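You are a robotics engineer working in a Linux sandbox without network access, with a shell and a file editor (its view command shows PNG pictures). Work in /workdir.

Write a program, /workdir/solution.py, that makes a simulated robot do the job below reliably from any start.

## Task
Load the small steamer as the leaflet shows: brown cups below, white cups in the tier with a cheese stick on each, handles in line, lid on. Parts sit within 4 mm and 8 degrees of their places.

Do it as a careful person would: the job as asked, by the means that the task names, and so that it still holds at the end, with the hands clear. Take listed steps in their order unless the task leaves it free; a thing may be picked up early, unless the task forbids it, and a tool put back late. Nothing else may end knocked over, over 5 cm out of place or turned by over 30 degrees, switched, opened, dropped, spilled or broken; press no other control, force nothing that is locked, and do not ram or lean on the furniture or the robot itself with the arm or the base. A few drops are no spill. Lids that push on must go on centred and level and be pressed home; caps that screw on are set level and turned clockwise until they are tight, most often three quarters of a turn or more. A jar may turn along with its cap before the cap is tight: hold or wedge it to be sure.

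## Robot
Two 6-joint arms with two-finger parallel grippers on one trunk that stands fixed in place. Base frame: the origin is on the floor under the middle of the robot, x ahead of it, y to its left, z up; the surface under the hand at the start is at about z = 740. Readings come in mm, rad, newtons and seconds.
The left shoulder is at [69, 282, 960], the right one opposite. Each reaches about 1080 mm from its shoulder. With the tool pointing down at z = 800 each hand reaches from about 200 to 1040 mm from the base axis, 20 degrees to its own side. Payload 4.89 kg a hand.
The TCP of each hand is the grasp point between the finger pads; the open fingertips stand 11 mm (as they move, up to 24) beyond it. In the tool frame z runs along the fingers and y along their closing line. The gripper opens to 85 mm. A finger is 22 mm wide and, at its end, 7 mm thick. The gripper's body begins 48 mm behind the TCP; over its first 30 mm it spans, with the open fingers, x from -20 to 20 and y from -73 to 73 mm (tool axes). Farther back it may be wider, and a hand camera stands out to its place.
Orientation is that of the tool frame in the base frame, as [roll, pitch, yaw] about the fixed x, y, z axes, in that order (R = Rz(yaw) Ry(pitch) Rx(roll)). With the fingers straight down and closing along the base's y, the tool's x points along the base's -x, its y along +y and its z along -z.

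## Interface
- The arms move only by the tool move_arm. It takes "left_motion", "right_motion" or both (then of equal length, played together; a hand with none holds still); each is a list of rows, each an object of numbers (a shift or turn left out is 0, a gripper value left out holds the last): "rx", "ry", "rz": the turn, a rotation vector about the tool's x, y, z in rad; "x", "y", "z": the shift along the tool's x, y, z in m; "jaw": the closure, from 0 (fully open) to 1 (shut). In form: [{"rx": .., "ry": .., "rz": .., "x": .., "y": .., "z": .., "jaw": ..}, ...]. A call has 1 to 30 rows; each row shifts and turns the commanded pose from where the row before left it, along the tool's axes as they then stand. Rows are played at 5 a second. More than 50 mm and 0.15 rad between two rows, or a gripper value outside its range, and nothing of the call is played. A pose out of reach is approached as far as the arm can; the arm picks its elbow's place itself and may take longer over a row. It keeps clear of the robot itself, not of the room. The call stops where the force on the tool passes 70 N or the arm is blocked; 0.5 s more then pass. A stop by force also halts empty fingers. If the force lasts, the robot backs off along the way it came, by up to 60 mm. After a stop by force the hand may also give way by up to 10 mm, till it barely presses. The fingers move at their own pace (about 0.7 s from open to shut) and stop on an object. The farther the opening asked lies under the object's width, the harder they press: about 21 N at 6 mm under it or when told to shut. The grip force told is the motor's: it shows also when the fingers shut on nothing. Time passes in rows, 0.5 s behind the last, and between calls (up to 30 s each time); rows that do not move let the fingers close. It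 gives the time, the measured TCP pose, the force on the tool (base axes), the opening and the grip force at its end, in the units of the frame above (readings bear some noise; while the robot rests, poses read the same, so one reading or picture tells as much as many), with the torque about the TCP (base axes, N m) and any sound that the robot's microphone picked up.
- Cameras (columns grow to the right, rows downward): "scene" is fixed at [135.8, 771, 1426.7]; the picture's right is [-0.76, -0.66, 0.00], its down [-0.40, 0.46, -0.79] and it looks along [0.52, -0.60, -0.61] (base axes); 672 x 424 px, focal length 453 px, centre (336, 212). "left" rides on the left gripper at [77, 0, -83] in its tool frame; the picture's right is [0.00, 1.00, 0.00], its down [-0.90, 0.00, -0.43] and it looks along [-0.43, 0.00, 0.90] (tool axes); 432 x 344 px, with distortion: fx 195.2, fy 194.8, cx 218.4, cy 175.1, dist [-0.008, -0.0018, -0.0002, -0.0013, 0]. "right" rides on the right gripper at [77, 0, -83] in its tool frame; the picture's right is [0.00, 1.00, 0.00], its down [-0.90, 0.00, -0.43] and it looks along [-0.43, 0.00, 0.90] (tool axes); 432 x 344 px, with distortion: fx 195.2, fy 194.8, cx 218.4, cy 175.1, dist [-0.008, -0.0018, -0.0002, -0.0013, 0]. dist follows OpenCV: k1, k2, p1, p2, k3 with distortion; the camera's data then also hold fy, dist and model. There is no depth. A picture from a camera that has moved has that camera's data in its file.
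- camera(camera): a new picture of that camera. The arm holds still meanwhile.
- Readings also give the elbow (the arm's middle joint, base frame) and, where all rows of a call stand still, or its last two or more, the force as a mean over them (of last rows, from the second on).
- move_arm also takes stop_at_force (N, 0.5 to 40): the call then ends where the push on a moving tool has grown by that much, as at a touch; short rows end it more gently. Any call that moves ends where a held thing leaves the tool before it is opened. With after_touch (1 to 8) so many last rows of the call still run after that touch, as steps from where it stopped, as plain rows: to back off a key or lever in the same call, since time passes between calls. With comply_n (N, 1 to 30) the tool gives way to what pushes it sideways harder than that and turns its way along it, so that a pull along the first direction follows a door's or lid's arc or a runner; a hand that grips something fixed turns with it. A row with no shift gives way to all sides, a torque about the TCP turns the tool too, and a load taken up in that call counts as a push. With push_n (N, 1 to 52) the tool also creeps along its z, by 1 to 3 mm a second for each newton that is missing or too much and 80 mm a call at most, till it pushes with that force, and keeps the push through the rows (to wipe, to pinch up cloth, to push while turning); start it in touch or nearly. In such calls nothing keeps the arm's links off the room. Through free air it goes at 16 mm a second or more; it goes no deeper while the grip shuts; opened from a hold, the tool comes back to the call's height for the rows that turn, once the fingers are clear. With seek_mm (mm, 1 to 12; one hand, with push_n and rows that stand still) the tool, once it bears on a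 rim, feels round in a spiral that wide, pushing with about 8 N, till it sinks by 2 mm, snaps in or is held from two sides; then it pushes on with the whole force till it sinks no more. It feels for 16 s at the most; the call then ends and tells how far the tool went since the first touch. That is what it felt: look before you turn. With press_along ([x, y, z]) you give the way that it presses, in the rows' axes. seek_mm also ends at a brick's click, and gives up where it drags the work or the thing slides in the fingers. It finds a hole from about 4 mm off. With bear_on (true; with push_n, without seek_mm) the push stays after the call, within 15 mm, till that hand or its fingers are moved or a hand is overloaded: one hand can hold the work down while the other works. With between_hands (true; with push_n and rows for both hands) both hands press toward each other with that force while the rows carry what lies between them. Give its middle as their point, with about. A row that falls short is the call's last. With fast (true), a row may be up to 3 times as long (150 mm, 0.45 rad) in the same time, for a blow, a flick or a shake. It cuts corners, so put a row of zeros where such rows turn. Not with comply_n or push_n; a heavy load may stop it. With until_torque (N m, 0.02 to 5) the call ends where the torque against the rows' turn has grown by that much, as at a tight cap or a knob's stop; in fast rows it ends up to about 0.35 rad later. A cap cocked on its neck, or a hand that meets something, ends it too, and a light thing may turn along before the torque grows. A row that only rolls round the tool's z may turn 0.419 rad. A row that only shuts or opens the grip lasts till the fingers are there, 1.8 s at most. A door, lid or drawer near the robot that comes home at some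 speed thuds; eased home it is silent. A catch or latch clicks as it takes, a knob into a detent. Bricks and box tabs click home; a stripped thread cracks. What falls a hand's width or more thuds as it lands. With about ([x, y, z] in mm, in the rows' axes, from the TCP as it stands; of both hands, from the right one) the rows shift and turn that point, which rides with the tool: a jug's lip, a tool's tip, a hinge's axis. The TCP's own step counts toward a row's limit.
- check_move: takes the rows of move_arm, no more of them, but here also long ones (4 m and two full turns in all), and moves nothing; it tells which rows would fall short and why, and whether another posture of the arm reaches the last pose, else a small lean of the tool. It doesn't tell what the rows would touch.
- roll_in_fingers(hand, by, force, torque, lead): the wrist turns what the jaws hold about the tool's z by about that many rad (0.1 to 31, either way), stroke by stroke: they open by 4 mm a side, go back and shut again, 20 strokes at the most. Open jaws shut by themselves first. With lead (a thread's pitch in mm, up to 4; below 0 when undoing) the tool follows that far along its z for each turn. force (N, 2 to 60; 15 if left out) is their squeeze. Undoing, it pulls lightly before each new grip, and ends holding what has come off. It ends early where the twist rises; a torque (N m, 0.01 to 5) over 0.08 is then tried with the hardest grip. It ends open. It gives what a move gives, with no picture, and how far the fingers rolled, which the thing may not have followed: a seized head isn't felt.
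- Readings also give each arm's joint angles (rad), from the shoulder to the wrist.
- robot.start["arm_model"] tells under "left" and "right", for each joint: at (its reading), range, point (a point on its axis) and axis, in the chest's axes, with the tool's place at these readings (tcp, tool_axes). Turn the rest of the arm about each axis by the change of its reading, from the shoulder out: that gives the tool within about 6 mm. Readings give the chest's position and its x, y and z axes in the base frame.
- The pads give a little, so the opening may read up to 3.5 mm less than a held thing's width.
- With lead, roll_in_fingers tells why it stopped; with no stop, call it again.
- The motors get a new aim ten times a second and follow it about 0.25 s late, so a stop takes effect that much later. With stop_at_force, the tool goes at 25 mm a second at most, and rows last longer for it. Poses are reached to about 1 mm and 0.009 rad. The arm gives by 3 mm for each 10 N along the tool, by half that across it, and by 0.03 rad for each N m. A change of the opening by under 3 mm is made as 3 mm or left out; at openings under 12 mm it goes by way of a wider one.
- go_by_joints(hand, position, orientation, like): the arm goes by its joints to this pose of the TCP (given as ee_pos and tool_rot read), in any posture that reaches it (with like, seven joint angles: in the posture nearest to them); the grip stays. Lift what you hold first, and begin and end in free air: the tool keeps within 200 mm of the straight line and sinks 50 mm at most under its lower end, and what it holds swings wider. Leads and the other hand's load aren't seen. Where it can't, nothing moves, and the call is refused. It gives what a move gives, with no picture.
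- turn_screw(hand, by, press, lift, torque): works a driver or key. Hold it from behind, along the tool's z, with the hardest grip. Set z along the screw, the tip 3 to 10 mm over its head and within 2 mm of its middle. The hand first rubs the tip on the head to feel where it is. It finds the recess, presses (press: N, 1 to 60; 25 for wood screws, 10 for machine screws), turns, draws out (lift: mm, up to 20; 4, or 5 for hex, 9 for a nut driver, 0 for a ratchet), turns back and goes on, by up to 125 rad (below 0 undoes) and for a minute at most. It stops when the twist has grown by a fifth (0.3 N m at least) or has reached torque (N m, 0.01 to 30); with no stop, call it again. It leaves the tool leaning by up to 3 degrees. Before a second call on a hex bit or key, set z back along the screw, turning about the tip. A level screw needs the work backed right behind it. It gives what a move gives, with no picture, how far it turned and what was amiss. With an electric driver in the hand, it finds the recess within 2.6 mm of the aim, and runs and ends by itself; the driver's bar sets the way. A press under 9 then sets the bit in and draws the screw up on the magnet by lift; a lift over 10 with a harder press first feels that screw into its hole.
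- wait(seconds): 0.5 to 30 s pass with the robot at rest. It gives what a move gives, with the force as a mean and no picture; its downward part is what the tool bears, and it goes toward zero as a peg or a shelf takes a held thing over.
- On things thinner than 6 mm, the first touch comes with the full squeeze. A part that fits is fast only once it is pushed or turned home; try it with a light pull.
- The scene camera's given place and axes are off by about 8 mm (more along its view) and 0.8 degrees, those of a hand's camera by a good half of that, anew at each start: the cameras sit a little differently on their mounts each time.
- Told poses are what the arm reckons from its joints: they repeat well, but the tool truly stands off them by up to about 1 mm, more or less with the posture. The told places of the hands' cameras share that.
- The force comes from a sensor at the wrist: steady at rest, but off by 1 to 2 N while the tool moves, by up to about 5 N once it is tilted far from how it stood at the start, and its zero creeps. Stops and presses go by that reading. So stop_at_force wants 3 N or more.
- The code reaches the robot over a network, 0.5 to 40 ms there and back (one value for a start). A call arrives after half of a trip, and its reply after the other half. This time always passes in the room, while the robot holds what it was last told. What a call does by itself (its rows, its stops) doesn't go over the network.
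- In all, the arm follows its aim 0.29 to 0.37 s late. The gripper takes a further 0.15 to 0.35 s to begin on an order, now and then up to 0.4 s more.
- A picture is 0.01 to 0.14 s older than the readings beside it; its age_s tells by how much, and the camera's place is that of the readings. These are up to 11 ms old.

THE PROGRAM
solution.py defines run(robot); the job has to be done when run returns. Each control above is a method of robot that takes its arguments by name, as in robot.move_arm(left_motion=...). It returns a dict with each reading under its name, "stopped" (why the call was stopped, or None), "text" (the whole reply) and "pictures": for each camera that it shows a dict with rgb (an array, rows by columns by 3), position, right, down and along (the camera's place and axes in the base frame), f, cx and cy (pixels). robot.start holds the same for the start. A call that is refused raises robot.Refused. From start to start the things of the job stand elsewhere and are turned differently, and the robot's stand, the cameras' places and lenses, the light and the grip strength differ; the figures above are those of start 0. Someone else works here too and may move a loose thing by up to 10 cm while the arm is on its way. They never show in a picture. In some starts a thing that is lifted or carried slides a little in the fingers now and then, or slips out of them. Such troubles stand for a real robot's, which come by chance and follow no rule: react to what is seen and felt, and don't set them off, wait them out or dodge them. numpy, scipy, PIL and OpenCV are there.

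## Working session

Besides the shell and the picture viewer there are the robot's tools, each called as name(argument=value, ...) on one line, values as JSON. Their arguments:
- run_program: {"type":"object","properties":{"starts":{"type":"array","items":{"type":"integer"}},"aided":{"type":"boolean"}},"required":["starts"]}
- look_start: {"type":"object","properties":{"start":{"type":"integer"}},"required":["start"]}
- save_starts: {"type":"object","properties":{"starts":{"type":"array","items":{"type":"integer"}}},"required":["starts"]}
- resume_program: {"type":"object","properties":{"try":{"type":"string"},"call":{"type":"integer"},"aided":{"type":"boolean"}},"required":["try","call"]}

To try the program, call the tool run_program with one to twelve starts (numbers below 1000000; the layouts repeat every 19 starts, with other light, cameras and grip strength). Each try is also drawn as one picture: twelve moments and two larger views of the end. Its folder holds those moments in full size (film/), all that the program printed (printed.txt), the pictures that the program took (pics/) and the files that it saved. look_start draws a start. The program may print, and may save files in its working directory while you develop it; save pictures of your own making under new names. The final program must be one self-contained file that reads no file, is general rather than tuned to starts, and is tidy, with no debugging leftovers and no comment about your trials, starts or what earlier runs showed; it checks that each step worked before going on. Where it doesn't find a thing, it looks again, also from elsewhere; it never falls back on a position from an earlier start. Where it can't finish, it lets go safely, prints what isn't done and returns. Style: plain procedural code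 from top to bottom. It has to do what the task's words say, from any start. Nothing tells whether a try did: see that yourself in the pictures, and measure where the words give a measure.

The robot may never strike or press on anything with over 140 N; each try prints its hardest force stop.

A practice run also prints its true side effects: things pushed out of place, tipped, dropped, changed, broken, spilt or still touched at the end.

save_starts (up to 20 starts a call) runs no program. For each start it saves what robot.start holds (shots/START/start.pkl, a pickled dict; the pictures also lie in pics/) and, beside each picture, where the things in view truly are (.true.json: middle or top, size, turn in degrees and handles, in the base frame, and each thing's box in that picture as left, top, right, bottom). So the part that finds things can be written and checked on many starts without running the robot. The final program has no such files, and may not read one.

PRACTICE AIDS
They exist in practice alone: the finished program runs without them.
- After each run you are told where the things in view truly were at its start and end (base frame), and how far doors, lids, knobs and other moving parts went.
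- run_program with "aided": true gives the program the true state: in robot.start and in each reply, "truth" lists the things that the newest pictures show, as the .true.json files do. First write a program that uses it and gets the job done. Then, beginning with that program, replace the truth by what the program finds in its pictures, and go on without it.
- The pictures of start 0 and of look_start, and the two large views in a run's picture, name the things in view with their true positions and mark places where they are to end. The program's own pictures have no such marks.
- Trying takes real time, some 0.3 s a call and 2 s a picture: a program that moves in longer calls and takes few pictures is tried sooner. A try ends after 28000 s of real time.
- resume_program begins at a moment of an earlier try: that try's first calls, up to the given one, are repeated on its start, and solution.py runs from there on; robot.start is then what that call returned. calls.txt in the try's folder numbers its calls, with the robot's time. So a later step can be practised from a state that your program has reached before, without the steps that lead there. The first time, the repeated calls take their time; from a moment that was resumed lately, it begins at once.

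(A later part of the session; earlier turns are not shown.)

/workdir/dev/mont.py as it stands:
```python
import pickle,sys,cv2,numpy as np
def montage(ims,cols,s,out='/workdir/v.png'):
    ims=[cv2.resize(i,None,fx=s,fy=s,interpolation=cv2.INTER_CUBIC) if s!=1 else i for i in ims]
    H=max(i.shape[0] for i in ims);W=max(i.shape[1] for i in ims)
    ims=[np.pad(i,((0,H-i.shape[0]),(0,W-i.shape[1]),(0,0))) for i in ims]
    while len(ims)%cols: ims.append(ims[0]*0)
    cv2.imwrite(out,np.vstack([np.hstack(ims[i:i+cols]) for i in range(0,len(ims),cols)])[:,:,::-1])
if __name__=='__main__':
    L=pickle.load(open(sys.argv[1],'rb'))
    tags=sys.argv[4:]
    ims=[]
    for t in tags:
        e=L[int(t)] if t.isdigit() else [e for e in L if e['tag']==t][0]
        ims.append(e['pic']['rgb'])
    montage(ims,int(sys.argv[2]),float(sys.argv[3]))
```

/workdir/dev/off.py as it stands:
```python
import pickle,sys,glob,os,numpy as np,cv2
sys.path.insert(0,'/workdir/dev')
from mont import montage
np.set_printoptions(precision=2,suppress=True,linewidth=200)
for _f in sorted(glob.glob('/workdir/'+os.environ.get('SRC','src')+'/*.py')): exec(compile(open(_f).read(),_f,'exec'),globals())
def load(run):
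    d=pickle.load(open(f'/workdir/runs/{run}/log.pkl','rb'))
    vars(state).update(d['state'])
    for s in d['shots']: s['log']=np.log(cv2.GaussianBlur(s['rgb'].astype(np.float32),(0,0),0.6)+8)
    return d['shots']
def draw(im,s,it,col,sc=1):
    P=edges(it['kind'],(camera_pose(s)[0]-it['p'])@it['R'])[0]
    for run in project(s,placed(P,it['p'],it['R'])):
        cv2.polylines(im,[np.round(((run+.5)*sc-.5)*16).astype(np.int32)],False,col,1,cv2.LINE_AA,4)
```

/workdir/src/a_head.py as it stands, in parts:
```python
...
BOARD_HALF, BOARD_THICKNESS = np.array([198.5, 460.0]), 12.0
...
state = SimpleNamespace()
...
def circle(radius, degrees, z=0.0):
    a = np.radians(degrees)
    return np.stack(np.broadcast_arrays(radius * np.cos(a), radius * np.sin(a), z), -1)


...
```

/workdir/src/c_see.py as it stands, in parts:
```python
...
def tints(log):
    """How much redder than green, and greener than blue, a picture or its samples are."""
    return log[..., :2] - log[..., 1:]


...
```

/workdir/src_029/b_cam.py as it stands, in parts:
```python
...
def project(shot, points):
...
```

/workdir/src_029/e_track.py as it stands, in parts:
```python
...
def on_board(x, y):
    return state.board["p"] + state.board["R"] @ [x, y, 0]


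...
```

run_program(starts=[44,51,52,53,54,55,56,57,58,59,60,61], aided=true)

```text
start 44: the program ran to its end; ended at 989 s after 464 calls; force stops 0; side effects: none; picture: runs/031_start44/film.png
truly, at the start (base frame, mm): small steamer pot middle [876.0, -22.0, 814.0], turned -90.0 degrees; small steamer tier middle [879.0, 293.0, 785.0], turned -68.0 degrees; small steamer lid middle [936.0, -316.0, 806.0], turned -86.0 degrees; brown batter cup middle [651.0, 223.0, 767.0], turned -90.0 degrees; white batter cup middle [712.0, -181.0, 767.0], turned -135.0 degrees; cheese stick middle [690.0, 147.0, 757.0], turned 65.0 degrees; brown batter cup middle [651.0, 303.0, 767.0], turned -90.0 degrees; white batter cup middle [581.0, -346.0, 761.0], turned 90.0 degrees; cheese stick middle [645.0, 160.0, 757.0], turned -142.0 degrees; brown batter cup middle [651.0, 383.0, 767.0], turned -90.0 degrees; white batter cup middle [665.0, -430.0, 767.0], turned -86.0 degrees; cheese stick middle [732.0, -25.0, 757.0], turned 97.0 degrees; brown batter cup middle [729.0, 223.0, 767.0], turned -90.0 degrees; white batter cup middle [612.0, -142.0, 767.0], turned 132.0 degrees; cheese stick middle [788.0, -324.0, 757.0], turned 108.0 degrees; brown batter cup middle [729.0, 303.0, 767.0], turned -90.0 degrees
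truly, at the end (base frame, mm): small steamer pot middle [876.0, -22.0, 814.0], turned -90.0 degrees; small steamer tier middle [875.0, -21.0, 900.0], turned -90.0 degrees; small steamer lid middle [876.0, -21.0, 978.0], turned -70.0 degrees; purple puto pack middle [796.0, -735.0, 762.0], turned 3.0 degrees
Trouble: a white cup is missing.
Trouble: the stick was not gripped.
cpu 123.6

start 51: the program ran to its end; ended at 811 s after 409 calls; force stops 0; side effects: none; picture: runs/031_start51/film.png
truly, at the start (base frame, mm): small steamer pot middle [869.0, 80.0, 814.0], turned -90.0 degrees; small steamer tier middle [872.0, 395.0, 785.0], turned -68.0 degrees; small steamer lid middle [873.0, -225.0, 806.0], turned -90.0 degrees; brown batter cup middle [644.0, 325.0, 767.0], turned -90.0 degrees; white batter cup middle [623.0, 47.0, 767.0], turned -83.0 degrees; cheese stick middle [720.0, 143.0, 757.0], turned 163.0 degrees; brown batter cup middle [644.0, 405.0, 767.0], turned -90.0 degrees; white batter cup middle [634.0, -249.0, 767.0], turned 33.0 degrees; cheese stick middle [685.0, 278.0, 757.0], turned -81.0 degrees; brown batter cup middle [623.0, 488.0, 767.0], turned -115.0 degrees; white batter cup middle [645.0, -325.0, 767.0], turned -90.0 degrees; cheese stick middle [660.0, -88.0, 757.0], turned 118.0 degrees; brown batter cup middle [722.0, 325.0, 767.0], turned -90.0 degrees; white batter cup middle [723.0, -165.0, 767.0], turned -90.0 degrees; cheese stick middle [669.0, -14.0, 757.0], turned 90.0 degrees; brown batter cup middle [722.0, 405.0, 767.0], turned -90.0 degrees
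truly, at the end (base frame, mm): small steamer pot middle [869.0, 80.0, 814.0], turned -90.0 degrees; small steamer tier middle [870.0, 81.0, 900.0], turned -90.0 degrees; small steamer lid middle [870.0, 81.0, 978.0], turned -74.0 degrees; white batter cup middle [923.0, 111.0, 886.0], turned -91.0 degrees; cheese stick middle [819.0, 50.0, 901.0], turned -150.0 degrees; white batter cup middle [922.0, 52.0, 886.0], turned 100.0 degrees; cheese stick middle [870.0, 140.0, 901.0], turned -90.0 degrees; white batter cup middle [870.0, 22.0, 886.0], turned -127.0 degrees; cheese stick middle [922.0, 112.0, 901.0], turned -149.0 degrees; brown batter cup middle [921.0, 111.0, 837.0], turned -105.0 degrees; white batter cup middle [870.0, 141.0, 886.0], turned -105.0 degrees; cheese stick middle [871.0, 21.0, 901.0], turned 90.0 degrees; white batter cup middle [817.0, 111.0, 886.0], turned -90.0 degrees; cheese stick middle [818.0, 111.0, 901.0], turned -30.0 degrees; white batter cup middle [819.0, 50.0, 886.0], turned -82.0 degrees; cheese stick middle [922.0, 51.0, 901.0], turned -30.0 degrees
cpu 81.6

start 52: the program ran to its end; ended at 841 s after 434 calls; force stops 0; side effects: none; picture: runs/031_start52/film.png
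truly, at the start (base frame, mm): small steamer pot middle [823.0, 56.0, 814.0], turned -88.0 degrees; small steamer tier middle [817.0, 371.0, 785.0], turned -66.0 degrees; small steamer lid middle [835.0, -248.0, 806.0], turned -88.0 degrees; brown batter cup middle [591.0, 295.0, 767.0], turned -88.0 degrees; white batter cup middle [652.0, -40.0, 767.0], turned -160.0 degrees; cheese stick middle [664.0, 103.0, 757.0], turned 50.0 degrees; brown batter cup middle [589.0, 375.0, 767.0], turned -88.0 degrees; white batter cup middle [612.0, -169.0, 767.0], turned 148.0 degrees; cheese stick middle [618.0, 126.0, 757.0], turned -94.0 degrees; brown batter cup middle [587.0, 455.0, 767.0], turned -88.0 degrees; white batter cup middle [584.0, -293.0, 767.0], turned 13.0 degrees; cheese stick middle [583.0, -78.0, 757.0], turned 11.0 degrees; brown batter cup middle [669.0, 297.0, 767.0], turned -88.0 degrees; white batter cup middle [683.0, -193.0, 767.0], turned -88.0 degrees; cheese stick middle [672.0, -141.0, 757.0], turned 133.0 degrees; brown batter cup middle [667.0, 377.0, 767.0], turned -88.0 degrees
truly, at the end (base frame, mm): small steamer pot middle [823.0, 56.0, 814.0], turned -88.0 degrees; small steamer tier middle [823.0, 57.0, 900.0], turned -88.0 degrees; small steamer lid middle [823.0, 57.0, 978.0], turned -64.0 degrees; cheese stick middle [773.0, 26.0, 901.0], turned 31.0 degrees; purple puto pack middle [746.0, -685.0, 762.0], turned 3.0 degrees; white puto pack middle [746.0, -780.0, 762.0], turned -2.0 degrees
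Trouble: the stick has slipped out.
cpu 84.1

start 53: the program ran to its end; ended at 868 s after 451 calls; force stops 0; side effects: none; picture: runs/031_start53/film.png
truly, at the start (base frame, mm): small steamer pot middle [876.0, 128.0, 814.0], turned -90.0 degrees; small steamer tier middle [879.0, 443.0, 785.0], turned -68.0 degrees; small steamer lid middle [879.0, -177.0, 806.0], turned -90.0 degrees; brown batter cup middle [651.0, 373.0, 767.0], turned -90.0 degrees; white batter cup middle [634.0, -129.0, 767.0], turned 78.0 degrees; cheese stick middle [661.0, 169.0, 757.0], turned 67.0 degrees; brown batter cup middle [651.0, 453.0, 767.0], turned -90.0 degrees; white batter cup middle [651.0, -197.0, 767.0], turned -90.0 degrees; cheese stick middle [664.0, 305.0, 757.0], turned -87.0 degrees; brown batter cup middle [613.0, 557.0, 767.0], turned 127.0 degrees; white batter cup middle [651.0, -277.0, 767.0], turned -90.0 degrees; cheese stick middle [725.0, 38.0, 757.0], turned 129.0 degrees; brown batter cup middle [729.0, 373.0, 767.0], turned -90.0 degrees; white batter cup middle [651.0, 82.0, 767.0], turned -160.0 degrees; cheese stick middle [647.0, -4.0, 757.0], turned 174.0 degrees; brown batter cup middle [729.0, 453.0, 767.0], turned -90.0 degrees
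truly, at the end (base frame, mm): small steamer pot middle [876.0, 128.0, 814.0], turned -90.0 degrees; small steamer tier middle [877.0, 129.0, 900.0], turned -90.0 degrees; small steamer lid middle [877.0, 128.0, 978.0], turned -90.0 degrees; purple puto pack middle [796.0, -585.0, 762.0], turned 3.0 degrees; white puto pack middle [796.0, -680.0, 762.0], turned -2.0 degrees
Trouble: the brown cup has slipped out.
Trouble: the white cup cannot be set down as it is held.
cpu 92.4

start 54: the program ran to its end; ended at 898 s after 446 calls; force stops 0; side effects: none; picture: runs/031_start54/film.png
truly, at the start (base frame, mm): small steamer pot middle [876.0, 28.0, 814.0], turned -90.0 degrees; small steamer tier middle [879.0, 343.0, 785.0], turned -68.0 degrees; small steamer lid middle [879.0, -277.0, 806.0], turned -90.0 degrees; brown batter cup middle [666.0, 251.0, 767.0], turned -2.0 degrees; white batter cup middle [706.0, -44.0, 767.0], turned 130.0 degrees; cheese stick middle [665.0, 187.0, 757.0], turned -83.0 degrees; brown batter cup middle [651.0, 353.0, 767.0], turned -90.0 degrees; white batter cup middle [615.0, -98.0, 767.0], turned 16.0 degrees; cheese stick middle [732.0, 100.0, 757.0], turned -108.0 degrees; brown batter cup middle [642.0, 442.0, 767.0], turned -85.0 degrees; white batter cup middle [651.0, -377.0, 767.0], turned -90.0 degrees; cheese stick middle [621.0, -167.0, 757.0], turned 155.0 degrees; brown batter cup middle [729.0, 273.0, 767.0], turned -90.0 degrees; white batter cup middle [724.0, -188.0, 767.0], turned 13.0 degrees; cheese stick middle [615.0, 26.0, 757.0], turned 73.0 degrees; brown batter cup middle [729.0, 353.0, 767.0], turned -90.0 degrees
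truly, at the end (base frame, mm): small steamer pot middle [876.0, 28.0, 814.0], turned -90.0 degrees; small steamer tier middle [876.0, 27.0, 900.0], turned -90.0 degrees; small steamer lid middle [876.0, 27.0, 978.0], turned -81.0 degrees; white batter cup middle [929.0, 57.0, 886.0], turned 115.0 degrees; cheese stick middle [825.0, 58.0, 901.0], turned -31.0 degrees; brown batter cup middle [928.0, -1.0, 837.0], turned -142.0 degrees; white batter cup middle [927.0, -3.0, 886.0], turned 84.0 degrees; cheese stick middle [823.0, -2.0, 901.0], turned -151.0 degrees; white batter cup middle [876.0, -33.0, 886.0], turned -120.0 degrees; cheese stick middle [928.0, 56.0, 901.0], turned -151.0 degrees; white batter cup middle [876.0, 87.0, 886.0], turned 9.0 degrees; cheese stick middle [877.0, 86.0, 901.0], turned 89.0 degrees; white batter cup middle [824.0, -3.0, 886.0], turned -57.0 degrees; cheese stick middle [928.0, -3.0, 901.0], turned -30.0 degrees; white batter cup middle [825.0, 57.0, 886.0], turned -68.0 degrees; cheese stick middle [876.0, -32.0, 901.0], turned -90.0 degrees
Trouble: the stick has slipped out.
Trouble: the lid has slipped out.
cpu 83.8

start 55: the program ran to its end; ended at 832 s after 410 calls; force stops 0; side effects: none; picture: runs/031_start55/film.png
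truly, at the start (base frame, mm): small steamer pot middle [876.0, -72.0, 814.0], turned -90.0 degrees; small steamer tier middle [879.0, 243.0, 785.0], turned -68.0 degrees; small steamer lid middle [970.0, -352.0, 806.0], turned 95.0 degrees; brown batter cup middle [651.0, 173.0, 767.0], turned -90.0 degrees; white batter cup middle [718.0, -240.0, 767.0], turned 42.0 degrees; cheese stick middle [673.0, 53.0, 757.0], turned -86.0 degrees; brown batter cup middle [623.0, 265.0, 767.0], turned -21.0 degrees; white batter cup middle [618.0, -401.0, 767.0], turned 55.0 degrees; cheese stick middle [673.0, 3.0, 757.0], turned -96.0 degrees; brown batter cup middle [634.0, 352.0, 767.0], turned -155.0 degrees; white batter cup middle [651.0, -477.0, 767.0], turned -90.0 degrees; cheese stick middle [727.0, -90.0, 757.0], turned 140.0 degrees; brown batter cup middle [671.0, 104.0, 767.0], turned -106.0 degrees; white batter cup middle [616.0, -251.0, 767.0], turned 91.0 degrees; cheese stick middle [632.0, -35.0, 757.0], turned 4.0 degrees; brown batter cup middle [729.0, 253.0, 767.0], turned -90.0 degrees
truly, at the end (base frame, mm): small steamer pot middle [876.0, -72.0, 814.0], turned -90.0 degrees; small steamer tier middle [877.0, -72.0, 900.0], turned -90.0 degrees; small steamer lid middle [878.0, -72.0, 978.0], turned 117.0 degrees; white batter cup middle [928.0, -102.0, 886.0], turned 42.0 degrees; white batter cup middle [929.0, -41.0, 886.0], turned 108.0 degrees; white batter cup middle [825.0, -43.0, 886.0], turned -68.0 degrees; white batter cup middle [877.0, -11.0, 886.0], turned 98.0 degrees; cheese stick middle [929.0, -43.0, 901.0], turned 29.0 degrees; white batter cup middle [877.0, -132.0, 886.0], turned -75.0 degrees; cheese stick middle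 [929.0, -101.0, 901.0], turned -31.0 degrees; white batter cup middle [825.0, -102.0, 886.0], turned -31.0 degrees
cpu 80.2

start 56: the program ran to its end; ended at 822 s after 408 calls; force stops 0; side effects: none; picture: runs/031_start56/film.png
truly, at the start (base frame, mm): small steamer pot middle [876.0, 78.0, 814.0], turned -90.0 degrees; small steamer tier middle [879.0, 393.0, 785.0], turned -68.0 degrees; small steamer lid middle [879.0, -227.0, 806.0], turned -90.0 degrees; brown batter cup middle [651.0, 323.0, 767.0], turned -90.0 degrees; white batter cup middle [620.0, -193.0, 767.0], turned -177.0 degrees; cheese stick middle [674.0, 245.0, 757.0], turned -15.0 degrees; brown batter cup middle [619.0, 399.0, 767.0], turned -48.0 degrees; white batter cup middle [722.0, -170.0, 767.0], turned -54.0 degrees; cheese stick middle [723.0, 165.0, 757.0], turned -39.0 degrees; brown batter cup middle [619.0, 491.0, 767.0], turned 70.0 degrees; white batter cup middle [712.0, -84.0, 767.0], turned 40.0 degrees; cheese stick middle [625.0, 4.0, 757.0], turned 133.0 degrees; brown batter cup middle [729.0, 323.0, 767.0], turned -90.0 degrees; white batter cup middle [723.0, 40.0, 767.0], turned -88.0 degrees; cheese stick middle [613.0, 91.0, 757.0], turned 160.0 degrees; brown batter cup middle [729.0, 403.0, 767.0], turned -90.0 degrees
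truly, at the end (base frame, mm): small steamer pot middle [876.0, 78.0, 814.0], turned -90.0 degrees; small steamer tier middle [876.0, 77.0, 900.0], turned -90.0 degrees; small steamer lid middle [876.0, 78.0, 978.0], turned -75.0 degrees; white batter cup middle [928.0, 47.0, 886.0], turned -110.0 degrees; cheese stick middle [928.0, 48.0, 901.0], turned -30.0 degrees; brown batter cup middle [928.0, 48.0, 837.0], turned -92.0 degrees; white batter cup middle [824.0, 107.0, 886.0], turned -173.0 degrees; cheese stick middle [825.0, 46.0, 901.0], turned -150.0 degrees; white batter cup middle [876.0, 138.0, 886.0], turned 33.0 degrees; cheese stick middle [875.0, 18.0, 901.0], turned 90.0 degrees; white batter cup middle [929.0, 108.0, 886.0], turned -96.0 degrees; cheese stick middle [825.0, 107.0, 901.0], turned 150.0 degrees; white batter cup middle [875.0, 17.0, 886.0], turned 65.0 degrees; cheese stick middle [928.0, 108.0, 901.0], turned 30.0 degrees; white batter cup middle [824.0, 47.0, 886.0], turned -66.0 degrees; cheese stick middle [876.0, 138.0, 901.0], turned 90.0 degrees
cpu 86.7

start 57: the program ran to its end; ended at 847 s after 425 calls; force stops 0; side effects: none; picture: runs/031_start57/film.png
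truly, at the start (base frame, mm): small steamer pot middle [776.0, 78.0, 814.0], turned -90.0 degrees; small steamer tier middle [779.0, 393.0, 785.0], turned -68.0 degrees; small steamer lid middle [779.0, -227.0, 806.0], turned -90.0 degrees; brown batter cup middle [551.0, 323.0, 767.0], turned -90.0 degrees; white batter cup middle [554.0, -128.0, 767.0], turned -50.0 degrees; cheese stick middle [553.0, 200.0, 757.0], turned -11.0 degrees; brown batter cup middle [531.0, 422.0, 767.0], turned -95.0 degrees; white batter cup middle [516.0, -242.0, 767.0], turned 36.0 degrees; cheese stick middle [618.0, 147.0, 757.0], turned -2.0 degrees; brown batter cup middle [515.0, 507.0, 767.0], turned -131.0 degrees; white batter cup middle [522.0, -331.0, 767.0], turned -92.0 degrees; cheese stick middle [533.0, 112.0, 757.0], turned -27.0 degrees; brown batter cup middle [629.0, 323.0, 767.0], turned -90.0 degrees; white batter cup middle [627.0, -107.0, 767.0], turned 85.0 degrees; cheese stick middle [515.0, 198.0, 757.0], turned -102.0 degrees; brown batter cup middle [629.0, 403.0, 767.0], turned -90.0 degrees
truly, at the end (base frame, mm): small steamer pot middle [776.0, 78.0, 814.0], turned -90.0 degrees; small steamer tier middle [775.0, 79.0, 900.0], turned -90.0 degrees; small steamer lid middle [775.0, 78.0, 978.0], turned -52.0 degrees; purple puto pack middle [696.0, -635.0, 762.0], turned 3.0 degrees; white puto pack middle [696.0, -730.0, 762.0], turned -2.0 degrees
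Trouble: the stick has slipped out.
cpu 86.0

start 58: the program ran to its end; ended at 2385 s after 607 calls; force stops 0; side effects: brown cup on the floor; brown cup on the floor; picture: runs/031_start58/film.png
truly, at the start (base frame, mm): small steamer pot middle [876.0, 78.0, 814.0], turned -90.0 degrees; small steamer tier middle [879.0, 393.0, 785.0], turned -68.0 degrees; small steamer lid middle [879.0, -227.0, 806.0], turned -90.0 degrees; brown batter cup middle [655.0, 304.0, 767.0], turned -78.0 degrees; white batter cup middle [618.0, -105.0, 767.0], turned 154.0 degrees; cheese stick middle [734.0, 127.0, 757.0], turned -43.0 degrees; brown batter cup middle [623.0, 390.0, 767.0], turned -25.0 degrees; white batter cup middle [651.0, -247.0, 767.0], turned -90.0 degrees; cheese stick middle [734.0, 182.0, 757.0], turned -157.0 degrees; brown batter cup middle [651.0, 483.0, 767.0], turned -90.0 degrees; white batter cup middle [651.0, -327.0, 767.0], turned -90.0 degrees; cheese stick middle [671.0, -46.0, 757.0], turned 160.0 degrees; brown batter cup middle [729.0, 323.0, 767.0], turned -90.0 degrees; white batter cup middle [729.0, -167.0, 767.0], turned -90.0 degrees; cheese stick middle [676.0, 2.0, 757.0], turned -136.0 degrees; brown batter cup middle [729.0, 403.0, 767.0], turned -90.0 degrees
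truly, at the end (base frame, mm): small steamer pot middle [876.0, 78.0, 814.0], turned -90.0 degrees; small steamer tier middle [879.0, 393.0, 785.0], turned -68.0 degrees; small steamer lid middle [879.0, -227.0, 806.0], turned -90.0 degrees; brown batter cup middle [876.0, 138.0, 837.0], turned -70.0 degrees; white batter cup middle [618.0, -105.0, 767.0], turned 154.0 degrees; cheese stick middle [734.0, 127.0, 757.0], turned -43.0 degrees; brown batter cup middle [876.0, 19.0, 837.0], turned 28.0 degrees; white batter cup middle [651.0, -247.0, 767.0], turned -90.0 degrees; cheese stick middle [734.0, 182.0, 757.0], turned -157.0 degrees; brown batter cup middle [826.0, 108.0, 837.0], turned -141.0 degrees; white batter cup middle [651.0, -327.0, 767.0], turned -90.0 degrees; cheese stick middle [671.0, -46.0, 757.0], turned 160.0 degrees; brown batter cup middle [632.0, 98.0, 15.0], turned -51.0 degrees; white batter cup middle [729.0, -167.0, 767.0], turned -90.0 degrees; cheese stick middle [676.0, 2.0, 757.0], turned -136.0 degrees; brown batter cup middle [512.0, 56.0, 15.0], turned -73.0 degrees
Trouble: the brown cup is not where it was.
Trouble: the brown cup is not where it was.
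Trouble: a brown cup is missing.
Trouble: a brown cup is missing.
Trouble: a brown cup is missing.
Trouble: a brown cup is missing.
Trouble: a brown cup is missing.
Trouble: a brown cup is missing.
Trouble: a brown cup is missing.
Trouble: a brown cup is missing.
Stopped: placing the brown cup keeps failing. Not done: brown cup, tier, white cup, stick, lid.
cpu 1224.6

start 59: the program ran to its end; ended at 1199 s after 416 calls; force stops 0; side effects: white cup on the floor; picture: runs/031_start59/film.png
truly, at the start (base frame, mm): small steamer pot middle [873.0, -63.0, 814.0], turned -91.0 degrees; small steamer tier middle [879.0, 252.0, 785.0], turned -69.0 degrees; small steamer lid middle [873.0, -368.0, 806.0], turned -91.0 degrees; brown batter cup middle [650.0, 184.0, 767.0], turned -91.0 degrees; white batter cup middle [633.0, -347.0, 767.0], turned 83.0 degrees; cheese stick middle [665.0, -8.0, 757.0], turned -99.0 degrees; brown batter cup middle [651.0, 264.0, 767.0], turned -91.0 degrees; white batter cup middle [649.0, -232.0, 767.0], turned -7.0 degrees; cheese stick middle [669.0, 125.0, 757.0], turned -15.0 degrees; brown batter cup middle [652.0, 344.0, 767.0], turned -91.0 degrees; white batter cup middle [616.0, -477.0, 767.0], turned -145.0 degrees; cheese stick middle [627.0, -25.0, 757.0], turned 148.0 degrees; brown batter cup middle [728.0, 184.0, 767.0], turned -91.0 degrees; white batter cup middle [723.0, -306.0, 767.0], turned -91.0 degrees; cheese stick middle [681.0, -52.0, 757.0], turned 19.0 degrees; brown batter cup middle [729.0, 264.0, 767.0], turned -91.0 degrees
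truly, at the end (base frame, mm): small steamer pot middle [873.0, -63.0, 814.0], turned -91.0 degrees; small steamer tier middle [872.0, -62.0, 900.0], turned -90.0 degrees; small steamer lid middle [873.0, -368.0, 806.0], turned -91.0 degrees; white batter cup middle [925.0, -93.0, 886.0], turned 98.0 degrees; cheese stick middle [665.0, -8.0, 757.0], turned -99.0 degrees; cheese stick middle [669.0, 125.0, 757.0], turned -15.0 degrees; white batter cup middle [925.0, -32.0, 886.0], turned -94.0 degrees; cheese stick middle [627.0, -25.0, 757.0], turned 148.0 degrees; white batter cup middle [873.0, -123.0, 886.0], turned -159.0 degrees; cheese stick middle [681.0, -52.0, 757.0], turned 19.0 degrees; brown batter cup middle [821.0, -33.0, 837.0], turned -53.0 degrees; white batter cup middle [873.0, -2.0, 886.0], turned -30.0 degrees; cheese stick middle [730.0, -33.0, 757.0], turned -14.0 degrees; white batter cup middle [820.0, -93.0, 886.0], turned -115.0 degrees; cheese stick middle [630.0, 28.0, 757.0], turned -83.0 degrees
Trouble: the brown cup has slipped out.
Trouble: the right hand did not get to [922. -92. 993.]: stopped in row 2 (right hand): the held thing left the tool; the commanded pose is now the measured one.
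Trouble: the white cup has slipped out.
Trouble: no white cup can be gripped.
Trouble: no white cup can be gripped.
Trouble: no white cup can be gripped.
Trouble: no white cup can be gripped.
Trouble: no white cup can be gripped.
Trouble: no white cup can be gripped.
Trouble: no white cup can be gripped.
Trouble: no white cup can be gripped.
Stopped: placing the white cup keeps failing. Not done: white cup, stick, lid.
cpu 332.2

start 60: the program ran to its end; ended at 828 s after 408 calls; force stops 0; side effects: none; picture: runs/031_start60/film.png
truly, at the start (base frame, mm): small steamer pot middle [865.0, -72.0, 814.0], turned 177.0 degrees; small steamer tier middle [779.0, 293.0, 785.0], turned -68.0 degrees; small steamer lid middle [779.0, -327.0, 806.0], turned -90.0 degrees; brown batter cup middle [551.0, 223.0, 767.0], turned -90.0 degrees; white batter cup middle [554.0, -219.0, 767.0], turned -27.0 degrees; cheese stick middle [544.0, 33.0, 757.0], turned -114.0 degrees; brown batter cup middle [515.0, 91.0, 767.0], turned 15.0 degrees; white batter cup middle [529.0, -341.0, 767.0], turned -68.0 degrees; cheese stick middle [610.0, 70.0, 757.0], turned -163.0 degrees; brown batter cup middle [551.0, 383.0, 767.0], turned -90.0 degrees; white batter cup middle [553.0, -446.0, 767.0], turned 95.0 degrees; cheese stick middle [610.0, 1.0, 757.0], turned 169.0 degrees; brown batter cup middle [629.0, 223.0, 767.0], turned -90.0 degrees; white batter cup middle [532.0, -92.0, 767.0], turned -26.0 degrees; cheese stick middle [611.0, -92.0, 757.0], turned 77.0 degrees; brown batter cup middle [575.0, 303.0, 767.0], turned 111.0 degrees
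truly, at the end (base frame, mm): small steamer pot middle [865.0, -72.0, 814.0], turned 177.0 degrees; small steamer tier middle [866.0, -73.0, 900.0], turned -3.0 degrees; small steamer lid middle [865.0, -73.0, 978.0], turned -86.0 degrees; white batter cup middle [899.0, -23.0, 886.0], turned -80.0 degrees; brown batter cup middle [892.0, -125.0, 837.0], turned 19.0 degrees; white batter cup middle [894.0, -127.0, 886.0], turned -10.0 degrees; white batter cup middle [839.0, -20.0, 886.0], turned 107.0 degrees; cheese stick middle [893.0, -127.0, 901.0], turned 117.0 degrees; white batter cup middle [926.0, -77.0, 886.0], turned -23.0 degrees; cheese stick middle [901.0, -24.0, 901.0], turned 57.0 degrees; white batter cup middle [806.0, -70.0, 886.0], turned -70.0 degrees; white batter cup middle [833.0, -123.0, 886.0], turned -108.0 degrees; cheese stick middle [925.0, -77.0, 901.0], turned -3.0 degrees; purple puto pack middle [696.0, -735.0, 762.0], turned 3.0 degrees
cpu 80.5

start 61: the program ran to its end; ended at 836 s after 408 calls; force stops 0; side effects: none; picture: runs/031_start61/film.png
truly, at the start (base frame, mm): small steamer pot middle [871.0, 78.0, 814.0], turned -91.0 degrees; small steamer tier middle [880.0, 393.0, 785.0], turned -69.0 degrees; small steamer lid middle [952.0, -203.0, 806.0], turned -179.0 degrees; brown batter cup middle [644.0, 278.0, 767.0], turned -2.0 degrees; white batter cup middle [640.0, -94.0, 767.0], turned -16.0 degrees; cheese stick middle [689.0, 205.0, 757.0], turned -20.0 degrees; brown batter cup middle [626.0, 416.0, 767.0], turned -123.0 degrees; white batter cup middle [639.0, -242.0, 767.0], turned -91.0 degrees; cheese stick middle [647.0, 225.0, 757.0], turned 9.0 degrees; brown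 batter cup middle [654.0, 488.0, 767.0], turned -91.0 degrees; white batter cup middle [622.0, -333.0, 767.0], turned -132.0 degrees; cheese stick middle [709.0, -55.0, 757.0], turned 65.0 degrees; brown batter cup middle [729.0, 326.0, 767.0], turned -91.0 degrees; white batter cup middle [661.0, -171.0, 767.0], turned 74.0 degrees; cheese stick middle [696.0, -101.0, 757.0], turned -103.0 degrees; brown batter cup middle [730.0, 406.0, 767.0], turned -91.0 degrees
truly, at the end (base frame, mm): small steamer pot middle [871.0, 78.0, 814.0], turned -91.0 degrees; small steamer tier middle [872.0, 78.0, 900.0], turned -91.0 degrees; small steamer lid middle [871.0, 78.0, 978.0], turned -165.0 degrees; white batter cup middle [821.0, 108.0, 886.0], turned -48.0 degrees; cheese stick middle [923.0, 47.0, 901.0], turned -31.0 degrees; brown batter cup middle [923.0, 47.0, 837.0], turned -176.0 degrees; white batter cup middle [924.0, 46.0, 886.0], turned -25.0 degrees; cheese stick middle [925.0, 105.0, 901.0], turned 28.0 degrees; white batter cup middle [870.0, 17.0, 886.0], turned -126.0 degrees; cheese stick middle [821.0, 109.0, 901.0], turned 148.0 degrees; white batter cup middle [873.0, 138.0, 886.0], turned 87.0 degrees; cheese stick middle [870.0, 18.0, 901.0], turned -92.0 degrees; white batter cup middle [924.0, 107.0, 886.0], turned -63.0 degrees; cheese stick middle [820.0, 49.0, 901.0], turned 29.0 degrees; white batter cup middle [819.0, 48.0, 886.0], turned -113.0 degrees; cheese stick middle [873.0, 137.0, 901.0], turned -92.0 degrees
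cpu 78.8
```

```bash
cd /workdir; grep -v "meas True" runs/031_start58/trace.txt | head -60 | cut -c1-160
```

```text
[ 41 s17 115]   - GONE stick [677.4  -0.  752. ] [0.87, 0.65] err[ 1.4 -2.   0.5] yaw+1 tilt 0/0
[ 41 s17 115]   - GONE white cup [ 729.9 -167.5  752. ] [0.39, 1.0] err[ 0.9 -0.5  0. ] tilt 0/0
[ 41 s17 115]   - GONE white cup [ 729.9 -247.3  752. ] [0.35, 1.0] err[78.9 -0.3  0. ] tilt 0/0
[ 63 s27 273]   - GONE stick [618.2  75.5 752. ] [0.85, 0.86] err[-57.8  73.5   0.5] yaw-59 tilt 0/0
[ 63 s27 273]   - GONE white cup [ 617.4 -105.5  752. ] [0.37, 1.0] err[-0.6 -0.5  0. ] tilt 0/0
[ 65 s28 286]   - GONE white cup [ 650.9 -326.2  752. ] [0.33, 1.0] err[-0.1  0.8  0. ] tilt 0/0
[ 75 s32 338] STOCK [1, 1, 1, 6, 4, 6] 31.5
[ 75 s32 338] PICK left brown cup [654.5 301.7 752. ] handicap 0.0 tilt 5 w 48.6
[ 79 s33 354]   item [-0.4  2.   0. ] brown cup [654.1 303.7 752. ] [0.81, 0.9] err[-0.9 -0.3  0. ] tilt 0/0 
[ 82 s33 363]   jaw 41.1 -> 49.6 33.5 N z 789.7 F [-0.8, 0.2, 0.9]
[ 86 s34 368]   load [ 0.  0. -0.] [0. 0. 0.] brown cup [875.3 136.2 902.3] [0.82, 0.84] err[-0.7 -1.8  0.3] tilt 0/1
[ 90 s34 377]   jaw 54.6 -> 54.4 0.1 N z 860.0 F [-0.7, -0.3, 1.0]
[ 93 s35 379]   item [ 1.3  1.1 -0. ] brown cup [876.6 137.6 822. ] [0.86, 0.88] err[ 0.6 -0.4  0. ] tilt 0/0 GOAL d[1.2 1.  0. ] yaw+0.0
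[ 93 s35 379] PICK left brown cup [621.3 389.6 752. ] handicap 0.02 tilt 15 w 48.6
[ 96 s36 386]   item [ 1.6 -1.3  0. ] brown cup [622.9 388.3 752. ] [0.9, 0.84] err[-0.1 -1.7  0. ] tilt 0/0 
[ 99 s36 394]   jaw 41.1 -> 48.4 33.4 N z 790.3 F [0.0, 1.6, 0.6]
[103 s37 400]   load [-0.  0.  0.] [-0. -0.  0.] brown cup [875.1  15.4 902.4] [0.94, 0.94] err[ 0.1 -1.5  1.4] tilt 0/1
[107 s37 408]   jaw 54.6 -> 54.4 0.1 N z 860.6 F [-0.7, -0.7, 0.3]
[110 s38 411]   item [-0.1  1.3 -0.2] brown cup [874.9  17.4 821.7] [0.9, 0.68] err[-1.1 -1.6 -0.3] tilt 0/0 GOAL d[-0.  1.  0.] yaw+0.0
[110 s38 411] PICK left brown cup [649.8 483.4 752. ] handicap 0.0 tilt 0 w 48.6
[113 s39 418]   item [ 0.4 -1.7  0. ] brown cup [650.2 481.7 752. ] [0.83, 0.9] err[-0.8 -1.3  0. ] tilt 0/0 
[116 s39 426]   jaw 41.1 -> 49.6 33.4 N z 789.9 F [0.6, 0.4, 1.3]
[120 s40 432]   load [ 0. -0.  0.] [0. 0. 0.] brown cup [821.  105.3 901.9] [0.83, 0.86] err[-2.1 -0.8  0.9] tilt 0/1
[124 s40 441]   jaw 54.6 -> 54.4 0.0 N z 860.4 F [-0.7, 0.2, 1.6]
[127 s41 443]   item [1.4 0.4 0.1] brown cup [824.5 107.3 822.2] [0.9, 0.86] err[-1.5 -0.7  0.2] tilt 0/0 GOAL d[1.4 0.3 0. ] yaw+0.0
[127 s41 443] PICK left brown cup [725.1 482.3 752. ] handicap 0.0 tilt 0 w 48.6
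[130 s42 450]   item [3.3 0.5 0. ] brown cup [728.4 482.8 752. ] [0.86, 0.85] err[-0.6 79.8  0. ] tilt 0/0 
[133 s42 458]   jaw 41.1 -> 48.0 32.7 N z 789.9 F [-0.5, 0.1, 0.8]
[137 s43 464]   load [ 0. -0.  0.] [0. 0. 0.] brown cup [825.1  46.5 900.7] [0.79, 0.84] err[-50.8  27.5  78.7] tilt 0/0
[141 s43 473]   jaw 54.6 -> 55.2 0.0 N z 860.2 F [0.1, -0.2, 0.9]
[144 s44 476]   item [ 0.5 -1.3 -0.1] brown cup [823.6  46.  822.1] [0.92, 0.78] err[-52.4  27.    0.1] tilt 0/0 GOAL d[ 0.3 -0.9  0. ] yaw-0.0
[144 s44 476] PICK left brown cup [730.9 402.1 752. ] handicap 0.0 tilt 0 w 48.6
[147 s45 483]   item [-2.5  0.5  0. ] brown cup [728.4 402.6 752. ] [0.87, 0.85] err[-0.6 -0.4  0. ] tilt 0/0 
[150 s45 491]   jaw 41.1 -> 49.2 33.2 N z 790.5 F [-0.4, 1.0, 0.2]
[155 s46 497]   load [-0.  0.  0.] [0. 0. 0.] brown cup [527.5  61.7 832.2] [0.95, 0.96] err[-1.6 -0.3  0.2] tilt 0/0
[159 s46 506]   jaw 54.6 -> 55.2 0.0 N z 785.7 F [-0.4, -0.1, 0.8]
[162 s47 508]   - GONE brown cup [527.1  60.9 752. ] [0.87, 0.85] err[-298.9  -47.1  -70. ] tilt 0/0
[162 s47 508] TROUBLE the brown cup is not where it was
[162 s47 508] RECOVER
[166 s48 520]   insp pot [876.1  77.9 821.3] 0 err[ 0.1 -0.1  0.2] yaw+0 tilt 0/0 
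[169 s49 542]   insp tier [879.3 392.1 756. ] 0 err[ 0.3 -0.9  0.4] yaw+1 tilt 0/0 
[172 s50 554]   insp lid [ 877.5 -227.7  752. ] 0 err[-1.5 -0.7  0.5] tilt 0/0 
[178 s53 587]   + NEW white cup [ 618.  -105.3  752. ] [0.5, 1.0] err[-0.  -0.3  0. ] tilt 0/0
[194 s60 681]   + NEW white cup [ 651.8 -326.9  752. ] [0.33, 1.0] err[0.8 0.1 0. ] tilt 0/0
[194 s60 681]   - GONE white cup [ 618.4 -104.6  752. ] [0.44, 1.0] err[0.4 0.4 0. ] tilt 0/0
[206 s65 736] PICK left brown cup [727.9 320.6 752. ] handicap 0.0 tilt 0 w 48.6
[210 s66 753]   item [0.1 1.  0. ] brown cup [727.9 321.6 752. ] [0.83, 0.88] err[-1.1 -1.4  0. ] tilt 0/0 
[213 s66 761]   jaw 41.1 -> 48.0 33.0 N z 789.3 F [0.1, 0.8, 1.2]
[218 s67 767]   load [-0. -0. -0.] [0. 0. 0.] brown cup [527.3  60.  832.2] [0.84, 0.85] err[-0.7 -0.9 -0.8] tilt 0/1
[222 s67 776]   jaw 54.6 -> 55.2 0.1 N z 785.8 F [-0.3, -0.1, 0.4]
[225 s68 779]   - GONE brown cup [527.1  60.9 752. ] [0.83, 0.88] err[-298.9  -47.1  -70. ] tilt 0/0
[225 s68 779] TROUBLE the brown cup is not where it was
[225 s68 779] RECOVER
[229 s69 791]   insp pot [876.2  77.8 821.3] 0 err[ 0.2 -0.2  0.2] yaw+0 tilt 0/0 
[232 s70 810]   insp tier [879.3 391.7 756.1] 0 err[ 0.3 -1.3  0.5] yaw+0 tilt 0/0 
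[235 s71 822]   insp lid [ 879.1 -227.2  752. ] 0 err[ 0.1 -0.2  0.5] tilt 0/0 
[237 s72 828]   + NEW white cup [ 616.8 -104.6  752. ] [0.33, 1.0] err[-1.2  0.4  0. ] tilt 0/0
[257 s81 877]   - GONE stick [671.  -46.2 752. ] [0.94, 1.0] err[ 0.  -0.2  0.5] yaw-1 tilt 0/0
[257 s81 877]   - GONE white cup [ 618.1 -105.3  752. ] [0.54, 1.0] err[ 0.1 -0.3  0. ] tilt 0/0
[257 s81 877]   + NEW white cup [533.4 -58.2 770.3] [0.54, 1.0] err[-99.4  47.5   5.6] tilt 81/0
```

```bash
cd /workdir; grep -v "meas True\|insp" runs/031_start59/trace.txt | grep -B5 -A7 -m4 TROUBLE | cut -c1-160
```

```text
[ 43 s17 115] STOCK [1, 1, 1, 6, 6, 6] 33.0
[ 43 s17 115] PICK right brown cup [728.7 181.7 752. ] handicap 0.04 tilt 15 w 48.6
[ 46 s18 131]   item [-0.3  2.5  0. ] brown cup [728.4 184.2 752. ] [0.74, 0.92] err[0.4 0.2 0. ] tilt 0/0 
[ 49 s18 140]   jaw 41.1 -> 48.0 26.2 N z 789.9 F [0.5, 0.5, -0.1]
[ 50 s18 140]   STOP row 5 (right hand): the held thing left the  [726.2, 182.8, 868.6] [0.4, 0.4, -0.3] 37.6
[ 51 s18 142] TROUBLE the brown cup has slipped out
[ 51 s18 142] RECOVER
[ 63 s22 178]   + NEW brown cup [731.7 206.3 752. ] [0.88, 0.78] err[-0.3  0.3  0. ] tilt 0/0
[ 63 s22 178] PICK right brown cup [649.2 184.  752. ] handicap 0.04 tilt 15 w 48.6
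[ 67 s23 193]   item [0.6 0.7 0. ] brown cup [649.8 184.6 752. ] [0.79, 0.91] err[-0.2  0.6  0. ] tilt 0/0 
[ 70 s23 203]   jaw 41.1 -> 48.0 26.3 N z 789.8 F [-0.3, -0.2, -0.2]
[ 74 s24 209]   load [ 0. -0. -0.] [-0.  0. -0.] brown cup [924.  -94.9 900.5] [0.82, 0.85] err[-0.   0.1  0.5] tilt 0/0
[ 78 s24 218]   jaw 54.6 -> 55.2 0.1 N z 859.9 F [0.6, -0.3, 0.1]
--
[192 s45 447]       tier [872.5 -62.1 870.5] 0 err[ 0.7 -0.1 -0.1] yaw-0 tilt 0/0 GOAL d[-0.3  1.  -0.3] yaw+0.5
[192 s45 447] PICK right white cup [ 648.6 -231.7  752. ] handicap 0.04 tilt 20 w 48.6
[195 s46 451]   item [ 0.7 -0.5  0. ] white cup [ 649.3 -232.2  752. ] [0.48, 1.0] err[ 0.3 -0.2  0. ] tilt 0/0 
[198 s46 460]   jaw 41.1 -> 48.0 26.4 N z 789.8 F [0.2, 0.7, 0.7]
[200 s46 462]   STOP row 2 (right hand): the held thing left the  [646.4, -232.4, 917.3] [-0.8, 0.7, 0.0] 37.6
[200 s46 463] TROUBLE the right hand did not get to [922. -92. 993.]: stopped in row 2 (right hand): the held thing left the tool; the commanded pose is now the
[200 s46 463] RECOVER
[240 s63 601]   + NEW white cup [ 798.  -200.2  770.3] [0.82, 1.0] err[ 74.6 120.6   5.6] tilt 81/0
[240 s63 601] PICK right white cup [ 633.5 -347.5  752. ] handicap 0.04 tilt 20 w 48.6
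[243 s64 609]   item [-0.6  0.4  0. ] white cup [ 632.8 -347.   752. ] [0.52, 1.0] err[-0.2 -0.   0. ] tilt 0/0 
[246 s64 617]   jaw 41.1 -> 49.6 26.0 N z 790.1 F [-0.2, -0.2, 0.8]
[250 s65 624]   load [-0.  0. -0.] [ 0.  0. -0.] white cup [923.4 -92.  957.1] [0.62, 0.67] err[-0.7  0.   1.1] tilt 0/0
[254 s65 632]   jaw 54.6 -> 54.8 0.2 N z 909.4 F [-0.6, 0.2, 1.0]
--
[275 s69 674]   item [ 1.  -0.3  0.3] white cup [925.5 -32.5 870.8] [0.68, 1.0] err[ 0.5 -0.5 -0.2] tilt 0/0 GOAL d[ 0.7 -0.3  0. ] yaw-0.0
[275 s69 674] PICK right white cup [ 698.8 -470.6  752. ] handicap 0.0 tilt 5 w 48.6
[278 s70 680]   item [0.  0.4 0. ] white cup [ 698.8 -470.2  752. ] [0.58, 1.0] err[ -24.2 -164.2    0. ] tilt 0/0 
[281 s70 688]   jaw 41.1 -> 49.2 26.7 N z 790.0 F [1.0, 0.0, 0.1]
[282 s70 688]   STOP row 5 (right hand): the held thing left the  [698.4, -470.3, 857.9] [0.7, 0.2, -0.3] 41.6
[283 s70 691] TROUBLE the white cup has slipped out
[283 s70 691] RECOVER
[286 s71 694]   + NEW white cup [ 665.4 -480.5  770.3] [0.58, 0.95] err[ -44.6 -167.5    5.6] tilt 81/0
[286 s71 694]   - GONE white cup [ 798.  -200.2  770.3] [0.82, 1.0] err[ 74.6 120.6   5.6] tilt 81/0
[321 s86 810]   + NEW white cup [769.2  49.7 770.3] [0.65, 0.82] err[-156.2   66.9 -113.4] tilt 81/0
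[321 s86 810] PICK right white cup [ 723.2 -306.2  752. ] handicap 0.0 tilt 5 w 48.6
[325 s87 824]   item [ 0.2 -0.2  0. ] white cup [ 723.4 -306.4  752. ] [0.58, 1.0] err[ 0.4 -0.4  0. ] tilt 0/0 
[328 s87 832]   jaw 41.1 -> 49.2 25.7 N z 789.8 F [1.1, 0.0, 0.4]
--
[363 s93 897]   jaw 41.1 -> 49.6 26.2 N z 790.4 F [0.1, -0.6, 0.6]
[367 s94 903]   load [-0. -0.  0.] [-0. -0. -0.] white cup [820.6 -92.5 955.4] [0.44, 0.45] err[-52.4  30.5  84.4] tilt 0/0
[371 s94 912]   LOWER 2 calls; over enough 0.3 step 1.0
[372 s94 913]   jaw 54.6 -> 54.5 0.0 N z 909.3 F [-0.1, -0.5, 0.5]
[375 s95 916]   item [ 0.6 -0.8  0.3] white cup [821.2 -92.6 870. ] [0.55, 1.0] err[-51.8  30.4  -1. ] tilt 0/0 GOAL d[ 0.2 -0.6  0. ] yaw-0.0
[375 s95 916] TROUBLE no white cup can be gripped
[375 s95 916] RECOVER
[380 s97 947] TROUBLE no white cup can be gripped
[380 s97 947] RECOVER
[385 s99 982] TROUBLE no white cup can be gripped
[385 s99 982] RECOVER
[390 s101 1014] TROUBLE no white cup can be gripped
[390 s101 1014] RECOVER
```

```bash
cd /workdir; rm -f v.png; python3 - <<'E'
exec(open('/workdir/dev/off.py').read())
S=load('031_start58')
print(state.board, state.wood, state.margin)
ims=[]
for i in (0,1,14,15,16,17):
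    s=S[i]; state.mount=S[20]['mount']; im=s['rgb'].copy()
    P=np.array([on_board(x,y) for x,y in np.vstack([np.linspace(a,b,30) for a,b in zip(BOARD_HALF*[[1,1],[1,-1],[-1,-1],[-1,1]],BOARD_HALF*[[1,-1],[-1,-1],[-1,1],[1,1]])])])
    for q in project(s,P): cv2.circle(im,tuple(q.astype(int).tolist()),1,(255,0,255),-1)
    ims.append(im)
for i in (0,1,14,15,16,17):
    ims.append(cv2.cvtColor((np.clip(8*tints(S[i]['log'])[...,0],-1,1)*127+128).astype(np.uint8),cv2.COLOR_GRAY2RGB))
montage(ims,6,0.72)
E
```

```text
{'kind': 'board', 'p': array([668.27,  71.97, 752.01]), 'R': array([[ 0.99, -0.11,  0.  ],
       [ 0.11,  0.99,  0.  ],
       [ 0.  ,  0.  ,  1.  ]])} {'left': array([0.13, 0.23], dtype=float32), 'right': array([0.12, 0.24], dtype=float32)} 31.5
```

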